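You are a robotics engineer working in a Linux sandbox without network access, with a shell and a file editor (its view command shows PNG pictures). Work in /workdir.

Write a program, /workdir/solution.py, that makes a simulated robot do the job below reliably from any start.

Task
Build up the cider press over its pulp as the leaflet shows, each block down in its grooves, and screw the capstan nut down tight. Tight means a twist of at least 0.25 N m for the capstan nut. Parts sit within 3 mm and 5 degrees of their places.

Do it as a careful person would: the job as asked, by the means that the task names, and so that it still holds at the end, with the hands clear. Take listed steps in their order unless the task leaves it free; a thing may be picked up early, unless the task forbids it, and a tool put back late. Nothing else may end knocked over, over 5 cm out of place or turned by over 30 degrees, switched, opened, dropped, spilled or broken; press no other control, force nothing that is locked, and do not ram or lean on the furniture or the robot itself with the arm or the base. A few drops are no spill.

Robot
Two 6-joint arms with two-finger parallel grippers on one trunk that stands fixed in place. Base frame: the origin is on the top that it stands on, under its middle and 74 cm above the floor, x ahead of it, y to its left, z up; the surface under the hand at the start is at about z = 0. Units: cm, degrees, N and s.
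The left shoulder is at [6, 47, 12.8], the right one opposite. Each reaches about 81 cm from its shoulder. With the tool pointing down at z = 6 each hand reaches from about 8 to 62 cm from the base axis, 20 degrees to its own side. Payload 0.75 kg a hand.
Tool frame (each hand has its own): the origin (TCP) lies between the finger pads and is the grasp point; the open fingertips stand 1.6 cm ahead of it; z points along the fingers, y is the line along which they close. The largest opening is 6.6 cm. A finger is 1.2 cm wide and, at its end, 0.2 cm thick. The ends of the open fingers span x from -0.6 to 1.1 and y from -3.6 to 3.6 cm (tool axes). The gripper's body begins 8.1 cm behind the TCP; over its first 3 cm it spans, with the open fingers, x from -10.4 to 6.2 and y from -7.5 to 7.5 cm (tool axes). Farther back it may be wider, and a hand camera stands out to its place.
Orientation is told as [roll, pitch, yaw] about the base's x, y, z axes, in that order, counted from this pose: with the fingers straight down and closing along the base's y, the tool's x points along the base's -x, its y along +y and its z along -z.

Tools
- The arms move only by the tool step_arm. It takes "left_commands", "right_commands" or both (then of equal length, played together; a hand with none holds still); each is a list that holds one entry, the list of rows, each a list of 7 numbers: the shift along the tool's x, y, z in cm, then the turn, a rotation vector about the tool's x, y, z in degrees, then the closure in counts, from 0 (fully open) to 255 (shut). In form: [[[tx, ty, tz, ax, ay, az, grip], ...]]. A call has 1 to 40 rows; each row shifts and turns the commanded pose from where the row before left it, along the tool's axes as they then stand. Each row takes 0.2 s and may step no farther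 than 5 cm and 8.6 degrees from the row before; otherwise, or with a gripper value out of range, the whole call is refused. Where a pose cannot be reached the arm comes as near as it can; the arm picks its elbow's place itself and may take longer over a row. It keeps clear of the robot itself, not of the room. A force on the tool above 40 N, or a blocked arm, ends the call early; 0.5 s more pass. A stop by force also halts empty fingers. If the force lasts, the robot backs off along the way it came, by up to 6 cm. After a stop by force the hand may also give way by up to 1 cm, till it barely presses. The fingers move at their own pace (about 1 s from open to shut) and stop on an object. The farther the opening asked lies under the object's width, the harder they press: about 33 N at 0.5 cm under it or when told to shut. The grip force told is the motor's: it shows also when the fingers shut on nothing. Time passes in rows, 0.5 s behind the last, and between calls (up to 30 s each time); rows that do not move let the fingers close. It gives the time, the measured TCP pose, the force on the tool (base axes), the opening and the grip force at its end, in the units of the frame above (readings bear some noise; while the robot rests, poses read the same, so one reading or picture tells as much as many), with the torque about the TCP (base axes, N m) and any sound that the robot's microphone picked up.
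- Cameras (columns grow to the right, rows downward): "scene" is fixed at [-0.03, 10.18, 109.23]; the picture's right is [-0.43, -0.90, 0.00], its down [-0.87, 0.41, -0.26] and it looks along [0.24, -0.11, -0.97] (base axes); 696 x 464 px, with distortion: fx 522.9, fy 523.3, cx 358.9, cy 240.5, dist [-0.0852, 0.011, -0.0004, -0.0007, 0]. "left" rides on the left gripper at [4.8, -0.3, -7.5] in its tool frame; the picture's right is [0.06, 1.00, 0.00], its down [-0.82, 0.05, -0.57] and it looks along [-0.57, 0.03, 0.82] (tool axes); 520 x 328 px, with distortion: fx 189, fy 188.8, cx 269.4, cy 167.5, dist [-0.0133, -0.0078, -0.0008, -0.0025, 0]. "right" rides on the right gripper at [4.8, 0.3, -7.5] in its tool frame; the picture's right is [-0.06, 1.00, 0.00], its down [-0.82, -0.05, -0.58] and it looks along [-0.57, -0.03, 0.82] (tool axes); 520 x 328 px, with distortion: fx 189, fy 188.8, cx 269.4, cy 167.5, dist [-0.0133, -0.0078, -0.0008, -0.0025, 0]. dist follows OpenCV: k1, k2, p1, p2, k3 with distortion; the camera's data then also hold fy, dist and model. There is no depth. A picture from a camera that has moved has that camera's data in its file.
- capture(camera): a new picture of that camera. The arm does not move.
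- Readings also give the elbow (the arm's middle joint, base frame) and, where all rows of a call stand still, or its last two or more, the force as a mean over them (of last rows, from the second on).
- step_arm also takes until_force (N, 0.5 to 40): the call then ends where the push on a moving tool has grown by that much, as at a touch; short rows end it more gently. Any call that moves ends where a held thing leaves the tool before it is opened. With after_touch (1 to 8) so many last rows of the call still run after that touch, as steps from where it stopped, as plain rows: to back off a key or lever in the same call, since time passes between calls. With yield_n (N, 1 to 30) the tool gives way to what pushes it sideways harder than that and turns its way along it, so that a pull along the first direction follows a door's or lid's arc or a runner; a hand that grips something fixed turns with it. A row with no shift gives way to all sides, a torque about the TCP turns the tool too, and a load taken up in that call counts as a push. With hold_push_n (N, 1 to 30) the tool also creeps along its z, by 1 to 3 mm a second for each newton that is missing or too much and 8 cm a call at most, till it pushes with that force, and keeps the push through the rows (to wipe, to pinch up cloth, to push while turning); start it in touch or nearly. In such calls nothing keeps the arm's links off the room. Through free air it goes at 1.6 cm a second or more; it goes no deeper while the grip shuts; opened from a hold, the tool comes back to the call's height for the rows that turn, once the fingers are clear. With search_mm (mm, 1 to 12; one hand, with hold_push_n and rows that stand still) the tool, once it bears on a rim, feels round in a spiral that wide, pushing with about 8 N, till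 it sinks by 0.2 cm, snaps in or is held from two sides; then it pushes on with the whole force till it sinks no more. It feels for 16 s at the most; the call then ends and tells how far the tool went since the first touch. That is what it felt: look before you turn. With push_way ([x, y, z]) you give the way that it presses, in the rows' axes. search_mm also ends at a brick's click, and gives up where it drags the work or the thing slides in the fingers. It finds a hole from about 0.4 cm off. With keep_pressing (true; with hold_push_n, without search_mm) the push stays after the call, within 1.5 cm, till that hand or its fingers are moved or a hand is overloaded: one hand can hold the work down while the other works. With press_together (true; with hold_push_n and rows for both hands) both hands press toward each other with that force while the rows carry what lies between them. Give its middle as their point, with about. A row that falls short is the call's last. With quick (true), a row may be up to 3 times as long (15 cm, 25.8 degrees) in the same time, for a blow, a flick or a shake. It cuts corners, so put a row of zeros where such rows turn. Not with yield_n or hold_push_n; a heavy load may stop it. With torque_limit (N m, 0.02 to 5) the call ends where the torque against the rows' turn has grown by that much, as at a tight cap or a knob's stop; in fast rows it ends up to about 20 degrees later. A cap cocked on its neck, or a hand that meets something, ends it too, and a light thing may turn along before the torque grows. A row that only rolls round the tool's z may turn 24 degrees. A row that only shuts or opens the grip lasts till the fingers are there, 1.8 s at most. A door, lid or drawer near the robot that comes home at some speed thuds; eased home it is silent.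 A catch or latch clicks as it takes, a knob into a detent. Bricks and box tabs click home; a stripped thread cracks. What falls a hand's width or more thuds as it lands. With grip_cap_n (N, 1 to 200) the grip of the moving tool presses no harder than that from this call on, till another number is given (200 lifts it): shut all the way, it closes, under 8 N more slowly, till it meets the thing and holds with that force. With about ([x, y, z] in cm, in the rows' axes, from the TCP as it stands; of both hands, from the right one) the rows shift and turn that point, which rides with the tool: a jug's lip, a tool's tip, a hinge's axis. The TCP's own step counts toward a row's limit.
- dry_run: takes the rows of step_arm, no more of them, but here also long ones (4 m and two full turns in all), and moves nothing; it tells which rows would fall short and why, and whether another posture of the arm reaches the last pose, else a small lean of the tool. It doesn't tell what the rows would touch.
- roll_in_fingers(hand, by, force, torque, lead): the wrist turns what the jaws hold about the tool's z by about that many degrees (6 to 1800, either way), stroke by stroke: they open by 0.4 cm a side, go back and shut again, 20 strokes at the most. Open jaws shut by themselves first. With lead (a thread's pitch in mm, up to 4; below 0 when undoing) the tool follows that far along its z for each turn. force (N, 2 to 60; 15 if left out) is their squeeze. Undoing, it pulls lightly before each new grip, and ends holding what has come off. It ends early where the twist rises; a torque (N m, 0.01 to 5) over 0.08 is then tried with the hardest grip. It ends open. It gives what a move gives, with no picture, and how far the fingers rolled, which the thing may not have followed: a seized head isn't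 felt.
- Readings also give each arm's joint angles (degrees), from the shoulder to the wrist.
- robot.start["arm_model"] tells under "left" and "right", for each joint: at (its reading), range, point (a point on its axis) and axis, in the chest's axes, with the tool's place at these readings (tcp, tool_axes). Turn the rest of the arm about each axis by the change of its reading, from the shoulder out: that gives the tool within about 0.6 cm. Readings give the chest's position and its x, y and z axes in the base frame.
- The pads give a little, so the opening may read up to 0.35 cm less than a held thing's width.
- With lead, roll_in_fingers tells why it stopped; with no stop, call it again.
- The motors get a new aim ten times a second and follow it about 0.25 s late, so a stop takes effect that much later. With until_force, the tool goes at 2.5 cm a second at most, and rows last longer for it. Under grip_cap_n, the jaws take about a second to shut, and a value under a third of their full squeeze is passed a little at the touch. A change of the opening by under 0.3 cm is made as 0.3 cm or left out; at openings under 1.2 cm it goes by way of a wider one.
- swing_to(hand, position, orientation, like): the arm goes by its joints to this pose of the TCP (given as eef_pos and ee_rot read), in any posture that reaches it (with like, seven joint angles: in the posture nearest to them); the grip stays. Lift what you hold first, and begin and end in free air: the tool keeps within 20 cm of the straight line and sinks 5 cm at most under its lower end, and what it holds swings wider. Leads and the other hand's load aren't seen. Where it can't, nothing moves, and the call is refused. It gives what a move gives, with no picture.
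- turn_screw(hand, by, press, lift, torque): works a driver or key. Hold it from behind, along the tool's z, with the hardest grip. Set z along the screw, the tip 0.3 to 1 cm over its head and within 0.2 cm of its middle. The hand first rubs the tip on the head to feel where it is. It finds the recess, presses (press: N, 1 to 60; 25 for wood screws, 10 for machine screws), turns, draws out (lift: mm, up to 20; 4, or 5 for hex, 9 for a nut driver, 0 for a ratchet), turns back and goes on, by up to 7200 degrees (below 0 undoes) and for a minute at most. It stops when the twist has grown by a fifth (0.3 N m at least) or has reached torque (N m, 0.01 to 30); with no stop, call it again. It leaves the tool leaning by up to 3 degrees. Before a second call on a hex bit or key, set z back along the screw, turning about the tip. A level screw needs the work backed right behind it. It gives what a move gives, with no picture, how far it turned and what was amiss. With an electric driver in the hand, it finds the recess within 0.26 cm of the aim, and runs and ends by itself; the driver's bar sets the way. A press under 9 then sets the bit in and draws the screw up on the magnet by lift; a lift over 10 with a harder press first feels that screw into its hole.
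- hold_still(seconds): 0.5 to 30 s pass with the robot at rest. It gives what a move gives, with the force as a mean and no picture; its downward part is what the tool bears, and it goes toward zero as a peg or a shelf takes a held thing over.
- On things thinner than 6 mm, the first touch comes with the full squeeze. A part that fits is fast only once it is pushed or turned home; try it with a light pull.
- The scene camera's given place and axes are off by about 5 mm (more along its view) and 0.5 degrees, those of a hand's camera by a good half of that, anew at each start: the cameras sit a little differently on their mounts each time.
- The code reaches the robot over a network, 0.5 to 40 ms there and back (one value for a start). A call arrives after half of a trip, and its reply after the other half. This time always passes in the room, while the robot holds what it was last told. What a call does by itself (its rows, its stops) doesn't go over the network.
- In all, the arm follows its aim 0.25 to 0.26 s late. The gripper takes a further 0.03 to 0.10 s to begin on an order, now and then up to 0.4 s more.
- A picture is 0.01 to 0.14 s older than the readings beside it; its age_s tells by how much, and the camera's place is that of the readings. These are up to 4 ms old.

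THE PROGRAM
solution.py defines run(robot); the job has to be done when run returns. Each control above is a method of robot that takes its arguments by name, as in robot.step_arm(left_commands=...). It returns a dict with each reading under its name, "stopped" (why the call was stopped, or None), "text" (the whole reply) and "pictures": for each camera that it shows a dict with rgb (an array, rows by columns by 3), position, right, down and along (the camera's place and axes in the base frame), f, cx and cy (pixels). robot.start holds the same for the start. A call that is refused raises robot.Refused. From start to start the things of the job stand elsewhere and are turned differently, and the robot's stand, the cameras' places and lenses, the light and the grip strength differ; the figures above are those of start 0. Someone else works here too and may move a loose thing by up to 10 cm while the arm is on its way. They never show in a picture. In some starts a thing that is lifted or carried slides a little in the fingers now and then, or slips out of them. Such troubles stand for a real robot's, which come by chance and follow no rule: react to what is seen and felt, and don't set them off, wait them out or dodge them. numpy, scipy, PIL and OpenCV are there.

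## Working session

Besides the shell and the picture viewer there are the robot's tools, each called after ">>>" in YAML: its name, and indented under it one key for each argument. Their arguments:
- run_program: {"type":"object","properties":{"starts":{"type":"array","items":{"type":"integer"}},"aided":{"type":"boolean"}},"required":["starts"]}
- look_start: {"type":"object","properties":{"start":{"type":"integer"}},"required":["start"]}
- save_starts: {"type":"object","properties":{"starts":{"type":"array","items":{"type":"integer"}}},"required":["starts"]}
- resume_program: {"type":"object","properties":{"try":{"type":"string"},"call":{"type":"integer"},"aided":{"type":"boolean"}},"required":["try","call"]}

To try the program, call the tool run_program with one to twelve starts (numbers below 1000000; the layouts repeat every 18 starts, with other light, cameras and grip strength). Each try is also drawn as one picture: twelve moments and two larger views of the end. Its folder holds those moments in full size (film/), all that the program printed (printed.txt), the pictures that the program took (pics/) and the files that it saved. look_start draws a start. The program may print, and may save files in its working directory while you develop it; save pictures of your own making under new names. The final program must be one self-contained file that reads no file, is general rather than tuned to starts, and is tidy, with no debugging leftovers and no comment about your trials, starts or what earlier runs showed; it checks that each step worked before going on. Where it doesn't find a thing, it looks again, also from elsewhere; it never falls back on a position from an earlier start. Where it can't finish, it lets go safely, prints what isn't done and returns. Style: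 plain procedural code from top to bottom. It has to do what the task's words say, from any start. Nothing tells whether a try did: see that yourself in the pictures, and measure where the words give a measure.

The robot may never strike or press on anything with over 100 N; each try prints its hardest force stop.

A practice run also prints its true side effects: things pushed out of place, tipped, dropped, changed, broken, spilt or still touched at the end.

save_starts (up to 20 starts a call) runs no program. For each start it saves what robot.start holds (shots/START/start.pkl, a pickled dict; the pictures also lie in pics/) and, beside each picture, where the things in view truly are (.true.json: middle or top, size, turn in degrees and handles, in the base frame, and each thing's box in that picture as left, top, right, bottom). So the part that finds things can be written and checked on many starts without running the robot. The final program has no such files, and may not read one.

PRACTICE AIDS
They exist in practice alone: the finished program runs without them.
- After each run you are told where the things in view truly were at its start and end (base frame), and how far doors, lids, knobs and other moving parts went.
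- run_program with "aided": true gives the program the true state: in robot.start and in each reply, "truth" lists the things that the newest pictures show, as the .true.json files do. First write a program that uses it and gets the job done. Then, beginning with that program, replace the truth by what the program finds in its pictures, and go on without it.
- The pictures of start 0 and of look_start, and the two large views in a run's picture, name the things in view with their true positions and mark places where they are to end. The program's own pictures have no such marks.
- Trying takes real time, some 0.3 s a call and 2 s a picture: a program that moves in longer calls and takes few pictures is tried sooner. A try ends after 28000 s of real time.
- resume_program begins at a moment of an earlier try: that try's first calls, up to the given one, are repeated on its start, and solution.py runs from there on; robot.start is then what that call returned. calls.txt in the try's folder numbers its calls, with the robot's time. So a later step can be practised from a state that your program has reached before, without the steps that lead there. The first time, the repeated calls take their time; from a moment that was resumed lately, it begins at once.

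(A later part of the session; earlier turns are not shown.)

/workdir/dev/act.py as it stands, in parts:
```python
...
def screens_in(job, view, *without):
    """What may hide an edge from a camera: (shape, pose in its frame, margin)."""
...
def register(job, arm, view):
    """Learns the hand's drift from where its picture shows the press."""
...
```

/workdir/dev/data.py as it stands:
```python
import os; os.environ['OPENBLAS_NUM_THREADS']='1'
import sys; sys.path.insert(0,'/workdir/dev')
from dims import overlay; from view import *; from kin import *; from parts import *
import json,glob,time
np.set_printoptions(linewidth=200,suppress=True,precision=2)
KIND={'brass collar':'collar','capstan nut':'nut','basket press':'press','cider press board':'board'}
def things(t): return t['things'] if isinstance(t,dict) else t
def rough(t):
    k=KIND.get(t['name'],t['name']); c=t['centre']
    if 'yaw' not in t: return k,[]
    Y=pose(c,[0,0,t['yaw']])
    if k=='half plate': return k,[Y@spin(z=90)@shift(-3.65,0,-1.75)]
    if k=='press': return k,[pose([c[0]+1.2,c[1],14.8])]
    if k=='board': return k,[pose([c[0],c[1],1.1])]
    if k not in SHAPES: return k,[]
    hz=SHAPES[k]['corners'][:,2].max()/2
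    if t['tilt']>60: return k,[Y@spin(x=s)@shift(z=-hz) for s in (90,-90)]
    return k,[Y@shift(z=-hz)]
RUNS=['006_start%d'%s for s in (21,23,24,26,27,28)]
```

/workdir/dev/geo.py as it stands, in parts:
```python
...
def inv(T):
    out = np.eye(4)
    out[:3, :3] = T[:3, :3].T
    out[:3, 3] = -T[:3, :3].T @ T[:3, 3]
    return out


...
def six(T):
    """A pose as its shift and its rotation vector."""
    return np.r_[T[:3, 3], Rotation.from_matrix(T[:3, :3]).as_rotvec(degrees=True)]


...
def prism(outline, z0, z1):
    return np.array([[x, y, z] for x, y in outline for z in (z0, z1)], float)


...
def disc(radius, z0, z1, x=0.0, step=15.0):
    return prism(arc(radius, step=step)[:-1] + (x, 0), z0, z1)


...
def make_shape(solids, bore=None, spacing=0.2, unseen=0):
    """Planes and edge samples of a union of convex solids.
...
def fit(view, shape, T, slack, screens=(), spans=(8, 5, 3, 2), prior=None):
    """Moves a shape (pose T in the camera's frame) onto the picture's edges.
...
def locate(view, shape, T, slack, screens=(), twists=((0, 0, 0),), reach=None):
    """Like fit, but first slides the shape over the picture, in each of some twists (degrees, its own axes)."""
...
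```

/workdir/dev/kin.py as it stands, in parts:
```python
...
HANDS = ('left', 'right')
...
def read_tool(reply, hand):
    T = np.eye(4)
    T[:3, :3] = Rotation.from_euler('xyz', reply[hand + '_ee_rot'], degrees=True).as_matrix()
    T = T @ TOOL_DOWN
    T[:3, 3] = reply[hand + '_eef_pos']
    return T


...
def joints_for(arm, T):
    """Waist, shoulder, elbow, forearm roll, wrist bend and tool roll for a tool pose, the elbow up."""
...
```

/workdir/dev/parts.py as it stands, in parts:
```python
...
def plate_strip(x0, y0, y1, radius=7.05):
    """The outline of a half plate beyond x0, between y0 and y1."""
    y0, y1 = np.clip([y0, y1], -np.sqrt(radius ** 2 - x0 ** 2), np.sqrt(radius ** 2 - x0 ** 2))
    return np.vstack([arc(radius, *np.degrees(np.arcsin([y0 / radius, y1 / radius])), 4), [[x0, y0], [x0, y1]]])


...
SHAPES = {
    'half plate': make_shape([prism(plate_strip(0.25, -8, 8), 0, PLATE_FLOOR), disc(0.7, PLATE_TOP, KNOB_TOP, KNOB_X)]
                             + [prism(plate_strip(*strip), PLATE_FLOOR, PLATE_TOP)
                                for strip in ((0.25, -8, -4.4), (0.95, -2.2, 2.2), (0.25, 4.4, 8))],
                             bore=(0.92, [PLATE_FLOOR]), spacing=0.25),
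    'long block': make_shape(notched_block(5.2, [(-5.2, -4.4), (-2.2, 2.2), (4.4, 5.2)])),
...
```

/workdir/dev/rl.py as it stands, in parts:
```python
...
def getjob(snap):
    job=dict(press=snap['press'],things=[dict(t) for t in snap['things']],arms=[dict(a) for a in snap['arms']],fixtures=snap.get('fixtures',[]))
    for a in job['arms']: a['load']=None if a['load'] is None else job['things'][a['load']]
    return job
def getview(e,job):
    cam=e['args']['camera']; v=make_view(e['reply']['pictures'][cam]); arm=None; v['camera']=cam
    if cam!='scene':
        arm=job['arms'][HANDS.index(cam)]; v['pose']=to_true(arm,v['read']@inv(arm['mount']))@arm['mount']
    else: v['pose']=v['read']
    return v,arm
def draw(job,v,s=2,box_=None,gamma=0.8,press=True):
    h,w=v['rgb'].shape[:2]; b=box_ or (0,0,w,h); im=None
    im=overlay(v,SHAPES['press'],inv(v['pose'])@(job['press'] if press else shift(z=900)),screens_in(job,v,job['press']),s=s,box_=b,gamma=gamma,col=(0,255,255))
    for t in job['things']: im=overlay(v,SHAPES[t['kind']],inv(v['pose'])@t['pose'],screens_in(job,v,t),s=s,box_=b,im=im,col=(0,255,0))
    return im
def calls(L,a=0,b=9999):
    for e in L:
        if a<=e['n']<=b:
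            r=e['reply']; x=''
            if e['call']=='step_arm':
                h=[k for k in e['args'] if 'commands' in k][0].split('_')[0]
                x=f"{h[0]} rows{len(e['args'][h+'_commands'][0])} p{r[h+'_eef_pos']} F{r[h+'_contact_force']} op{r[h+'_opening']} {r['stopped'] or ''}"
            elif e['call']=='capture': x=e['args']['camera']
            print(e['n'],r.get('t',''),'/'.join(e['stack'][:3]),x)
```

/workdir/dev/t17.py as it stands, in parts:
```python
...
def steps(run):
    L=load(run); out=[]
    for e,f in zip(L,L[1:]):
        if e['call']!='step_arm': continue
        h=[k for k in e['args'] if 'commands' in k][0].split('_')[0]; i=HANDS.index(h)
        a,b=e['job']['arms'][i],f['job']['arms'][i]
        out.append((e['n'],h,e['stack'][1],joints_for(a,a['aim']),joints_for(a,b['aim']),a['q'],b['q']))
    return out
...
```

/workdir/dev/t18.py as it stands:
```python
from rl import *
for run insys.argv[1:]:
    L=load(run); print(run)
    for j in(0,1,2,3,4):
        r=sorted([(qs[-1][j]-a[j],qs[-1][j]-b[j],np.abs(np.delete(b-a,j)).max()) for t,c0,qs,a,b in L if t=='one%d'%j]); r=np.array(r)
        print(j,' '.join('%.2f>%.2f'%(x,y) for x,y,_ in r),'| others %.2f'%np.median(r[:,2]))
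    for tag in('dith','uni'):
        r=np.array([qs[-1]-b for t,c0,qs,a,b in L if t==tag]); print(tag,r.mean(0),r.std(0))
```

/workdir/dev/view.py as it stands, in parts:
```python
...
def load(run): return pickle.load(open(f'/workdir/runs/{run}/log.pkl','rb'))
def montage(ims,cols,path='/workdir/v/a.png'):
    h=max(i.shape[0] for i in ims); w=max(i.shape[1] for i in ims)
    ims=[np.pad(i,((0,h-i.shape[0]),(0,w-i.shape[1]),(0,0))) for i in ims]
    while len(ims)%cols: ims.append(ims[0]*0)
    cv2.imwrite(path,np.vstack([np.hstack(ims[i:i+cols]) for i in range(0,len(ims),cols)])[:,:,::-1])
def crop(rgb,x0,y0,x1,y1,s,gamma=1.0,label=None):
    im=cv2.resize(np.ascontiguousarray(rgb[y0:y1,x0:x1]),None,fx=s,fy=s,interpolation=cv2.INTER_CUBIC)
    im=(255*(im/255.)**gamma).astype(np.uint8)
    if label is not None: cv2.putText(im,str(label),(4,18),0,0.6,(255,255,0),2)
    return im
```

```bash
cd /workdir/dev; sed -i "s/insys/in sys/" t18.py; python3 t18.py 011_start0
```

```text
011_start0
0 -0.77>-0.07 -0.76>-0.23 -0.75>-0.01 -0.73>-0.13 -0.51>-0.13 -0.47>-0.43 -0.45>-0.09 -0.44>-0.26 -0.37>-0.30 -0.37>-0.15 -0.36>-0.31 -0.36>-0.30 -0.23>-0.17 0.25>0.05 0.28>0.02 0.44>0.16 0.52>0.16 0.62>0.05 0.65>0.01 0.66>-0.05 0.70>0.01 0.75>0.06 | others 0.14
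1 -2.19>-1.67 -2.12>-1.82 -2.05>-1.52 -2.04>-1.74 -1.82>-1.52 -1.77>-1.20 -1.75>-1.64 -1.74>-1.38 -1.63>-1.53 -1.55>-1.48 -1.54>-1.47 -1.46>-1.41 -1.44>-1.46 -1.29>-1.04 -1.29>-1.05 -1.19>-1.21 -1.13>-1.17 0.34>0.37 0.45>0.39 1.11>0.28 1.27>0.13 1.33>0.11 | others 0.15
2 -2.02>-0.70 -1.96>-1.00 -1.70>0.03 -1.29>-0.85 -1.28>-0.20 -0.99>-0.01 -0.93>0.23 -0.68>0.60 -0.60>-0.36 0.57>0.54 0.66>0.59 0.81>0.45 0.88>0.66 1.20>-0.21 1.33>0.60 1.53>0.15 1.65>0.06 1.76>1.39 1.78>0.87 1.81>1.16 1.87>0.46 1.91>1.13 | others 0.27
3 -0.92>-0.02 -0.86>-0.37 -0.83>-0.07 -0.76>-0.38 -0.61>-0.39 -0.60>-0.25 -0.54>-0.28 -0.52>-0.16 -0.42>-0.43 -0.38>-0.38 -0.34>-0.34 -0.28>-0.28 0.43>0.07 0.43>-0.03 0.46>0.11 0.52>0.19 0.56>0.24 0.56>0.21 0.60>0.11 0.63>0.11 0.72>-0.09 0.76>-0.13 | others 0.08
4 -1.00>-0.12 -0.92>-0.52 -0.92>-0.52 -0.88>-0.34 -0.86>-0.40 -0.81>-0.50 -0.66>-0.39 -0.66>-0.04 -0.65>-0.69 -0.55>-0.07 -0.39>-0.21 -0.38>-0.41 0.51>0.50 0.57>0.57 0.58>0.48 0.59>0.44 0.66>0.03 0.86>0.33 0.87>0.17 0.98>0.08 1.02>0.52 1.03>0.14 | others 0.14
dith [-0.07 -0.52 -0.11 -0.15 -0.03  0.1 ] [0.12 0.19 0.27 0.07 0.19 0.12]
uni [0.   0.25 0.21 0.12 0.25 0.04] [0.15 0.35 0.51 0.08 0.29 0.24]
```

```bash
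cd /workdir/dev; cat > t19.py <<'E'
from rl import *
L=load('009_start0')+load('009_start4'); D=[];Q=[];Q2=[]
last=None
for e in L:
    if e['call']=='step_arm': last=e['reply']
    elif last:
        job=getjob(e['job']); v,arm=getview(e,job); h=arm['name']
        R=v['read']@inv(arm['mount']); S=read_tool(last,h)
        D.append(np.r_[R[:3,3]-S[:3,3],six(inv(S)@R)[3:],h=='left'])
        r=np.array(last[h+'_joint angles'])[[0,1,3,4,5,6]]*([-1,1,1,-1,1,-1] if h=='left' else 1)+[0,11.25,-11.25,0,0,0]
        Q.append(np.r_[joints_for(arm,S)-r,h=='left']); Q2.append(np.r_[joints_for(arm,R)-r,h=='left'])
for X in (D,Q,Q2):
    X=np.array(X); X=X[X[:,-1]==1]; print(len(X),X.mean(0),X.std(0).round(3))
print(last['text']); print({k:v for k,v in L[2]['reply']['pictures']['right'].items() if k!='rgb'})
E
python3 t19.py
```

```text
44 [ 0.06  0.1   0.   -0.03  0.09  0.05  1.  ] [0.12 0.08 0.04 0.13 0.1  0.04 0.  ]
44 [-0.02 -0.04  0.02  0.    0.02 -0.07  1.  ] [0.04 0.05 0.08 0.06 0.09 0.05 0.  ]
44 [ 0.08 -0.22  0.31  0.02 -0.13  0.05  1.  ] [0.22 0.25 0.47 0.14 0.31 0.28 0.  ]
t: 123.1
left_eef_pos: [32.95, 14.69, 29.86]
left_ee_rot: [4.5, -36.6, -88.8]
left_contact_force: [9.9, -6.7, 6.6]
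left_ft_torque: [0.2, 0.22, -0.14]
left_opening: 6.6
left_grasp_force: 0.1
left_joint angles: [39.1, -6.4, 0.0, 91.5, 25.7, 68.1, -52.2]
left_elbow: [8.0, 45.41, 43.29]
right_eef_pos: [31.31, -16.35, 29.28]
right_ee_rot: [-0.8, 0.5, 0.1]
right_contact_force: [0.1, -0.6, -0.7]
right_ft_torque: [-0.01, 0.0, 0.01]
right_opening: 6.6
right_grasp_force: 0.1
right_joint angles: [50.5, 10.1, 0.0, 64.5, 0.0, 106.3, 50.3]
right_elbow: [13.09, -38.39, 41.3]
left joints allow a turn about the tool's z of: [120.0, -220.0]
chest position: [-0.0, 0.02, 12.8]
chest axes: [[1.0, 0.0, 0.0], [0.0, 1.0, 0.0], [0.0, 0.0, 1.0]]
{'position': array([ 31.82, -22.48,  33.07]), 'right': array([-0.99,  0.14,  0.03]), 'down': array([0.07, 0.32, 0.94]), 'along': array([ 0.12,  0.94, -0.33]), 'f': 189.0, 'cx': 269.4, 'cy': 167.5, 'fy': 188.8, 'dist': array([-0.01, -0.01, -0.  , -0.  ,  0.  ]), 'model': 'radial', 'age_s': 0.038}
```

```bash
cd /workdir/dev; cat > t19.py <<'E'
from rl import *
L=load('009_start0')
for h,a,b in(('right',2,17),('left',17,33)):
  for e in L[a-1:b]:
    job=getjob(e['job']); arm=job['arms'][HANDS.index(h)]
    if e['call']=='step_arm': print(e['n'],'t',e['reply']['t'],'*' if h+'_commands' in e['args'] else ' ',joints_for(arm,read_tool(e['reply'],h)),e['reply'][h+'_eef_pos'])
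    elif e['args']['camera']==h: v,_=getview(e,job); R=v['read']@inv(arm['mount']); print(e['n'],'pic     ',joints_for(arm,R),R[:3,3],e['reply'].get('t'))
E
python3 t19.py
```

```text
2 t 5.5 * [ 39.46   6.59  78.07  25.95  70.53 -48.86] [32.85, -14.22, 29.74]
3 pic      [ 39.41   6.36  78.32  25.97  70.42 -48.92] [ 32.81 -14.3   29.76] None
4 t 11.3   [ 39.41   6.43  78.33  26.06  70.4  -48.99] [32.81, -14.27, 29.72]
6 pic      [ 39.38   6.21  78.53  26.02  70.33 -48.91] [ 32.77 -14.35  29.75] None
7 t 22.8   [ 39.33   6.26  78.44  26.13  70.38 -48.97] [32.79, -14.34, 29.78]
9 t 25.1   [ 39.31   6.25  78.41  26.13  70.42 -48.96] [32.79, -14.35, 29.8]
11 t 26.8   [ 39.32   6.24  78.41  26.12  70.43 -48.95] [32.78, -14.35, 29.81]
12 t 27.7   [ 39.31   6.22  78.42  26.13  70.44 -48.96] [32.78, -14.36, 29.81]
13 t 28.8   [ 39.31   6.22  78.4   26.12  70.45 -48.95] [32.78, -14.36, 29.82]
14 t 30.8   [ 39.27   6.19  78.46  26.22  70.38 -49.02] [32.78, -14.36, 29.83]
16 t 42.3   [ 39.35   6.08  78.49  26.11  70.35 -48.89] [32.74, -14.37, 29.88]
17 t 43.9   [ 39.35   6.08  78.47  26.1   70.37 -48.88] [32.74, -14.37, 29.89]
17 t 43.9 * [ -43.27   39.     53.12  -30.     65.58 -125.81] [41.21, 1.37, 19.42]
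18 pic      [ -43.11   39.25   52.59  -29.97   65.88 -125.7 ] [41.39  1.4  19.48] None
20 t 46.5 * [ -44.26   36.48   59.57  -31.53   60.56 -123.68] [39.93, 1.24, 18.46]
21 t 47.4 * [ -44.25   35.95   60.33  -31.03   60.5  -124.29] [39.82, 1.55, 18.4]
22 t 48.3 * [ -44.41   36.61   59.17  -31.62   61.31 -124.51] [39.68, 1.15, 18.52]
23 t 49.3 * [ -44.24   36.15   60.04  -31.11   60.19 -123.72] [39.99, 1.41, 18.44]
24 pic      [ -44.1    36.31   59.72  -31.06   60.3  -123.68] [40.16  1.43 18.47] None
26 t 51.8 * [ -44.64   35.22   61.7   -31.65   58.68 -124.37] [39.56, 1.29, 18.5]
27 t 52.7 * [ -44.68   35.33   61.62  -31.2    59.54 -123.68] [39.38, 1.46, 18.28]
28 t 53.6 * [ -44.52   35.38   61.64  -31.08   58.92 -124.15] [39.7, 1.48, 18.27]
29 t 54.6 * [ -44.53   35.74   61.07  -31.83   59.6  -124.1 ] [39.53, 1.27, 18.34]
30 pic      [ -44.43   35.95   60.62  -31.72   59.8  -124.14] [39.69  1.26 18.39] None
32 t 57.1 * [ -44.64   35.73   60.97  -30.58   59.41 -124.16] [39.73, 1.4, 18.24]
33 t 58.0 * [ -44.82   35.33   61.47  -31.56   58.56 -123.98] [39.53, 1.12, 18.55]
```

```bash
cd /workdir/dev; cat > t20.py <<'E'
from rl import *
L=load('011_start0')
for tag,n in(('one0',7),('one2',14),('uni',6),('dith',5)):
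  for t,c0,qs,a,b in [l for l in L if l[0]==tag][:n]: print(t,'lag0',qs[-1]-a,'dq',b-a,'lag',qs[-1]-b)
E
python3 t20.py
```

```text
one0 lag0 [-0.75  0.1  -0.28 -0.19 -0.08  0.35] dq [-0.74  0.02 -0.1   0.02 -0.    0.14] lag [-0.01  0.08 -0.18 -0.21 -0.08  0.21]
one0 lag0 [ 0.75  0.08 -0.18 -0.21 -0.08  0.21] dq [ 0.69  0.07 -0.03 -0.05  0.13  0.08] lag [ 0.06  0.01 -0.15 -0.15 -0.2   0.13]
one0 lag0 [-0.45  0.01 -0.15 -0.15 -0.2   0.13] dq [-0.36  0.01 -0.01 -0.04 -0.06 -0.26] lag [-0.09 -0.   -0.14 -0.11 -0.15  0.39]
one0 lag0 [ 0.44 -0.   -0.14 -0.11 -0.15  0.39] dq [ 0.28  0.21 -0.45  0.08  0.25  0.09] lag [ 0.16 -0.21  0.31 -0.19 -0.39  0.3 ]
one0 lag0 [-0.23 -0.21  0.31 -0.19 -0.39  0.3 ] dq [-0.05  0.02 -0.06  0.01  0.01 -0.06] lag [-0.17 -0.24  0.37 -0.2  -0.41  0.36]
one0 lag0 [ 0.52 -0.24  0.37 -0.2  -0.41  0.36] dq [ 0.35 -0.06  0.06 -0.08 -0.3   0.1 ] lag [ 0.16 -0.18  0.31 -0.12 -0.11  0.26]
one0 lag0 [ 0.66 -0.18  0.31 -0.12 -0.11  0.26] dq [ 0.71  0.04 -0.05 -0.02  0.05  0.1 ] lag [-0.05 -0.22  0.36 -0.11 -0.16  0.16]
one2 lag0 [-0.3  -0.3   1.33 -0.06 -0.4   0.04] dq [-0.25 -0.04  0.74  0.19 -0.11 -0.27] lag [-0.06 -0.26  0.6  -0.25 -0.3   0.31]
one2 lag0 [-0.06 -0.26 -1.7  -0.25 -0.3   0.31] dq [ 0.01  0.01 -1.74  0.02  0.04 -0.07] lag [-0.06 -0.27  0.03 -0.27 -0.33  0.38]
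one2 lag0 [-0.06 -0.27  1.81 -0.27 -0.33  0.38] dq [-0.    0.01  0.65 -0.06  0.03 -0.08] lag [-0.06 -0.28  1.16 -0.21 -0.36  0.46]
one2 lag0 [-0.06 -0.28  1.76 -0.21 -0.36  0.46] dq [-0.02  0.14  0.37 -0.02  0.26  0.25] lag [-0.04 -0.42  1.39 -0.19 -0.62  0.2 ]
one2 lag0 [-0.04 -0.42  1.78 -0.19 -0.62  0.2 ] dq [-0.02 -0.13  0.91 -0.23 -0.31  0.09] lag [-0.03 -0.28  0.87  0.05 -0.31  0.11]
one2 lag0 [-0.03 -0.28 -0.68  0.05 -0.31  0.11] dq [-0.01  0.1  -1.29  0.06  0.38 -0.13] lag [-0.02 -0.38  0.6  -0.01 -0.69  0.24]
one2 lag0 [-0.02 -0.38  1.87 -0.01 -0.69  0.24] dq [-0.    0.02  1.41  0.06 -0.56  0.21] lag [-0.02 -0.4   0.46 -0.07 -0.13  0.03]
one2 lag0 [-0.02 -0.4  -1.28 -0.07 -0.13  0.03] dq [ 0.02 -0.01 -1.08  0.18  0.08 -0.12] lag [-0.04 -0.39 -0.2  -0.25 -0.21  0.15]
one2 lag0 [-0.04 -0.39  0.57 -0.25 -0.21  0.15] dq [-0.01 -0.02  0.03  0.   -0.01 -0.  ] lag [-0.03 -0.37  0.54 -0.25 -0.19  0.15]
one2 lag0 [-0.03 -0.37  1.65 -0.25 -0.19  0.15] dq [-0.   -0.03  1.59 -0.28 -0.22 -0.04] lag [-0.03 -0.34  0.06  0.03  0.03  0.19]
one2 lag0 [-0.03 -0.34 -0.99  0.03  0.03  0.19] dq [ 0.02  0.01 -0.98  0.02  0.28 -0.14] lag [-0.06 -0.35 -0.01  0.02 -0.26  0.33]
one2 lag0 [-0.06 -0.35  1.53  0.02 -0.26  0.33] dq [-0.03  0.01  1.38  0.11 -0.45  0.17] lag [-0.03 -0.37  0.15 -0.09  0.2   0.16]
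one2 lag0 [-0.03 -0.37 -2.02 -0.09  0.2   0.16] dq [ 0.01 -0.01 -1.33 -0.02  0.03  0.01] lag [-0.04 -0.35 -0.7  -0.07  0.16  0.16]
one2 lag0 [-0.04 -0.35 -1.29 -0.07  0.16  0.16] dq [-0.13  0.03 -0.44  0.18  0.15 -0.24] lag [ 0.09 -0.38 -0.85 -0.25  0.01  0.4 ]
uni lag0 [-0.32  0.19  0.36  0.72 -0.11  0.68] dq [-0.1  -0.73  0.98  0.56 -0.41  0.77] lag [-0.22  0.92 -0.63  0.16  0.29 -0.09]
uni lag0 [ 0.02  1.54 -1.49 -0.21  1.06 -0.63] dq [ 0.08  1.45 -1.71 -0.36  1.05 -0.68] lag [-0.06  0.09  0.23  0.15  0.01  0.05]
uni lag0 [-0.65 -0.39  1.04  0.11 -0.23  0.49] dq [-0.83 -1.15  0.96  0.16 -0.18  0.27] lag [ 0.18  0.77  0.07 -0.05 -0.05  0.21]
uni lag0 [ 1.    0.61  0.06 -0.12 -0.27  0.15] dq [ 1.2   0.33 -0.03 -0.37 -0.43  0.52] lag [-0.2   0.28  0.1   0.26  0.16 -0.37]
uni lag0 [-0.31  0.46 -0.43  0.73  0.45 -0.37] dq [-0.29  0.5  -1.01  0.63  0.21 -0.3 ] lag [-0.02 -0.04  0.59  0.11  0.23 -0.07]
uni lag0 [-0.44 -0.27  0.3  -0.04  0.07 -0.3 ] dq [-0.53 -0.29 -0.11 -0.22 -0.46 -0.67] lag [0.09 0.01 0.42 0.18 0.53 0.37]
dith lag0 [-0.27 -0.78 -0.33 -1.01  0.38  0.31] dq [-0.25 -0.61  0.06 -0.89  0.35  0.24] lag [-0.02 -0.17 -0.39 -0.12  0.03  0.06]
dith lag0 [-0.38 -0.3  -0.51  0.09 -0.05 -0.34] dq [-0.24  0.09 -0.33  0.36  0.15 -0.51] lag [-0.14 -0.39 -0.17 -0.27 -0.2   0.17]
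dith lag0 [ 0.43 -0.38 -0.62 -0.36 -0.13  0.83] dq [ 0.56 -0.   -0.42 -0.21 -0.11  1.01] lag [-0.12 -0.38 -0.2  -0.15 -0.02 -0.17]
dith lag0 [-0.82  0.02  0.03 -0.08 -0.06 -0.25] dq [-0.79  0.73  0.41  0.06 -0.35 -0.21] lag [-0.02 -0.71 -0.38 -0.14  0.29 -0.04]
dith lag0 [ 0.3  -1.15 -0.25 -0.11  0.32 -0.28] dq [ 0.44 -0.65 -0.85 -0.04  0.84 -0.32] lag [-0.14 -0.5   0.61 -0.07 -0.52  0.03]
```

```bash
cd /workdir/dev
cat > t16.py <<'E'
from rl import *
L=load('009_start0'); ims=[]
I=[i for i,e in enumerate(L) if 'after' in e]
for i in (I[4],I[-4],I[-2],I[-1]):
    e=L[i+1]; job=getjob(e['job']); v,arm=getview(e,job); register(job,arm,v); b=(190,50,350,190); ims.append(draw(job,v,s=4,box_=b) if i!=I[-1] else crop(v['rgb'],*b,4,.8))
montage(ims,2)
E
python3 t16.py
```

```text
/workdir/dev/view.py:10: RuntimeWarning: invalid value encountered in power
  im=(255*(im/255.)**gamma).astype(np.uint8)
/workdir/dev/view.py:10: RuntimeWarning: invalid value encountered in cast
  im=(255*(im/255.)**gamma).astype(np.uint8)
```

View /workdir/v/a.png

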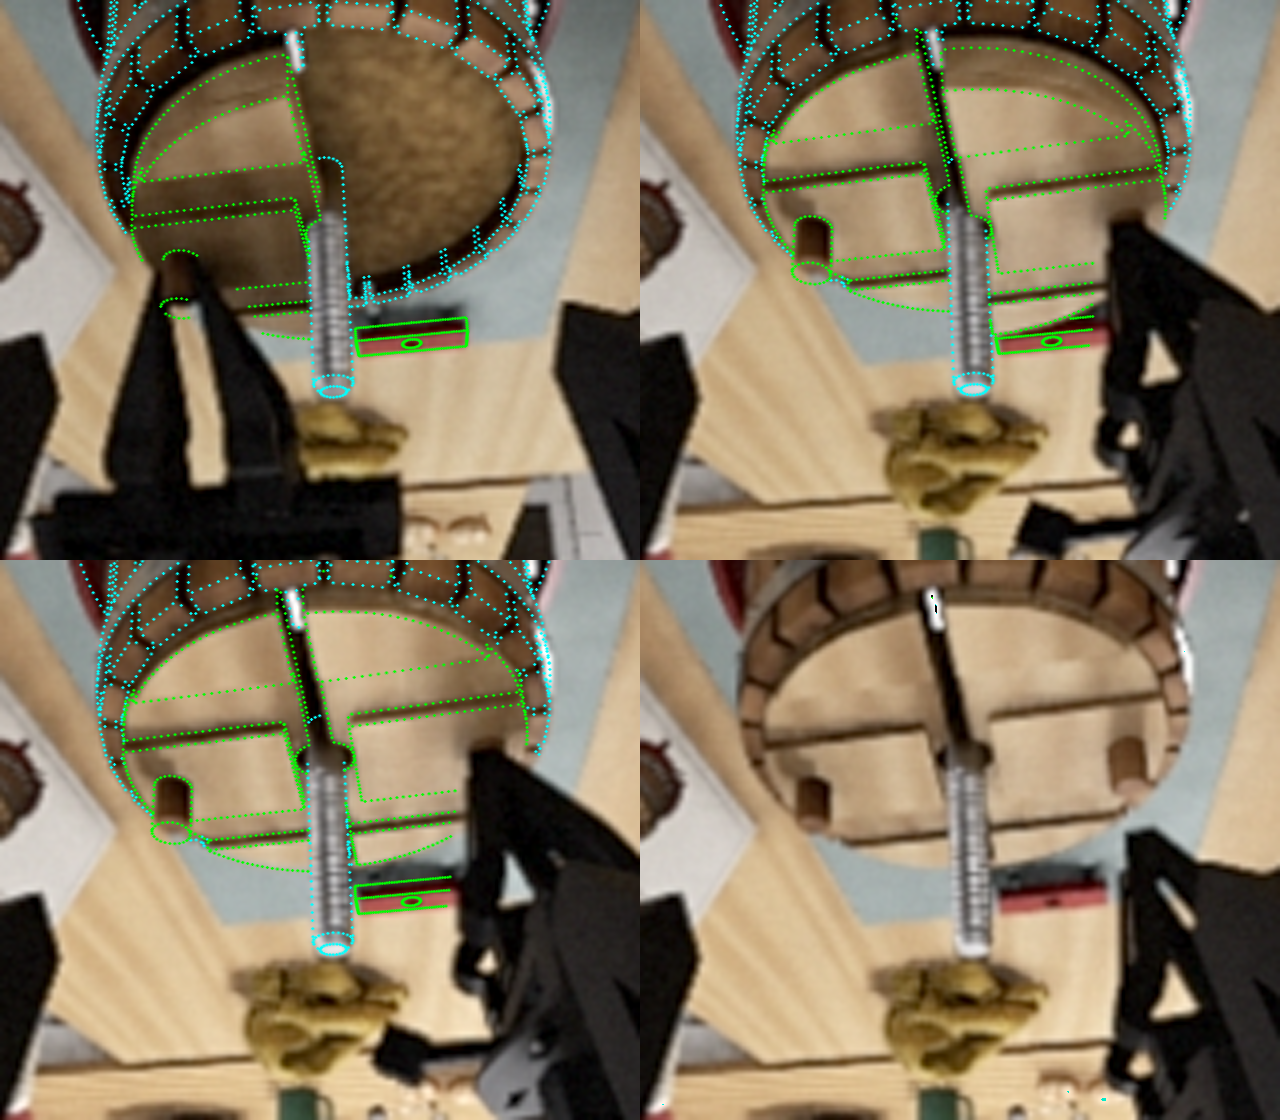

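```bash
cd /workdir/dev; cat > refit.py <<'E'
from rl import *
def tune(make,d,cases,steps,rounds=2,slack=(.3,.3,.4,2,2,2)):
    cases=[list(c) for c in cases]
    def score(d,keep=False):
        sh=make(d); s=[]
        for c in cases:
            r=fit(c[0],sh,c[1],np.array(slack),c[2],spans=(3,2)); s.append(r[1])
            if keep: c[1]=r[0]
        return np.mean(s)
    best=score(d,True)
    for r in range(rounds):
        for k,st in steps.items():
            xs=d[k]+st*np.arange(-2,3); ys=np.array([score(dict(d,**{k:x})) for x in xs]); i=int(np.argmax(ys))
            d[k]=xs[i]
            if 0<i<4: d[k]+=st*0.5*(ys[i-1]-ys[i+1])/(ys[i-1]-2*ys[i]+ys[i+1])
            best=score(d,True)
            if r==rounds-1: print(k,'%.3f'%d[k],(ys*100).round(1))
    return d,cases
def cases_of(runs,kind,where=None,every=1):
    out=[]
    for run in runs:
        L=load(run)
        for i,e in enumerate(L[:-1]):
            if e['call']!='capture' or e['args']['camera']=='scene': continue
            job=getjob(e.get('after') or L[i+1]['job']); v,arm=getview(e,job)
            for t in job['things']:
                if t['kind']!=kind: continue
                T=inv(v['pose'])@t['pose']
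                if np.linalg.norm(T[:3,3])>30: continue
                sc=screens_in(job,v,t); r=locate(v,SHAPES[kind],T,np.array([.4,.4,.5,3,3,3]),sc)
                if r[1]>.45 and r[2]>60: out.append((v,r[0],sc,e['stack'][0],t['placed'],arm['load'] is t))
    return out
if __name__=='__main__':
    def plate(d):
        return make_shape([prism(plate_strip(d['x0'],-8,8,d['R']),0,d['t']),disc(d['kr'],d['u'],d['kt'],d['kx'])]+[prism(plate_strip(*s,d['R']),d['t'],d['u']) for s in((d['x0'],-8,-d['b']),(d['x1'],-d['a'],d['a']),(d['x0'],d['b'],8))],bore=(d['r'],[d['t']]),spacing=.25)
    C=cases_of(['009_start0','009_start4','009_start1'],'half plate'); print(len(C))
    C=[c for c in C if c[3]=='pick'][::1]+[c for c in C if c[3]!='pick'][::4]; print(len(C))
    d=dict(x0=.25,t=1.2,u=1.75,kr=.68,kt=3.5,kx=5.6,b=4.4,a=2.2,x1=.95,r=.92,R=7.05)
    tune(plate,d,C,dict(t=.08,u=.08,kt=.1,kr=.05,kx=.05,b=.04,a=.04,x1=.05,x0=.04,r=.05))
E
time python3 refit.py
```

```text
89
35
t 1.297 [64.2 68.1 70.2 68.7 64.9]
u 1.766 [63.6 68.  70.3 68.6 64.6]
kt 3.288 [69.7 70.1 70.3 69.9 69.6]
kr 0.696 [67.  67.9 70.3 68.5 66.9]
kx 5.608 [68.  69.4 70.4 69.6 68.1]
b 4.418 [60.3 66.3 70.4 68.  61.7]
a 2.211 [64.6 67.6 70.4 68.3 64.4]
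x1 0.945 [68.5 69.5 70.5 69.  67.3]
x0 0.235 [66.1 69.4 70.4 68.8 65.5]
r 0.932 [69.1 69.7 70.5 69.9 69.8]
real	2m5.510s
user	1m59.356s
sys	0m6.096s
```

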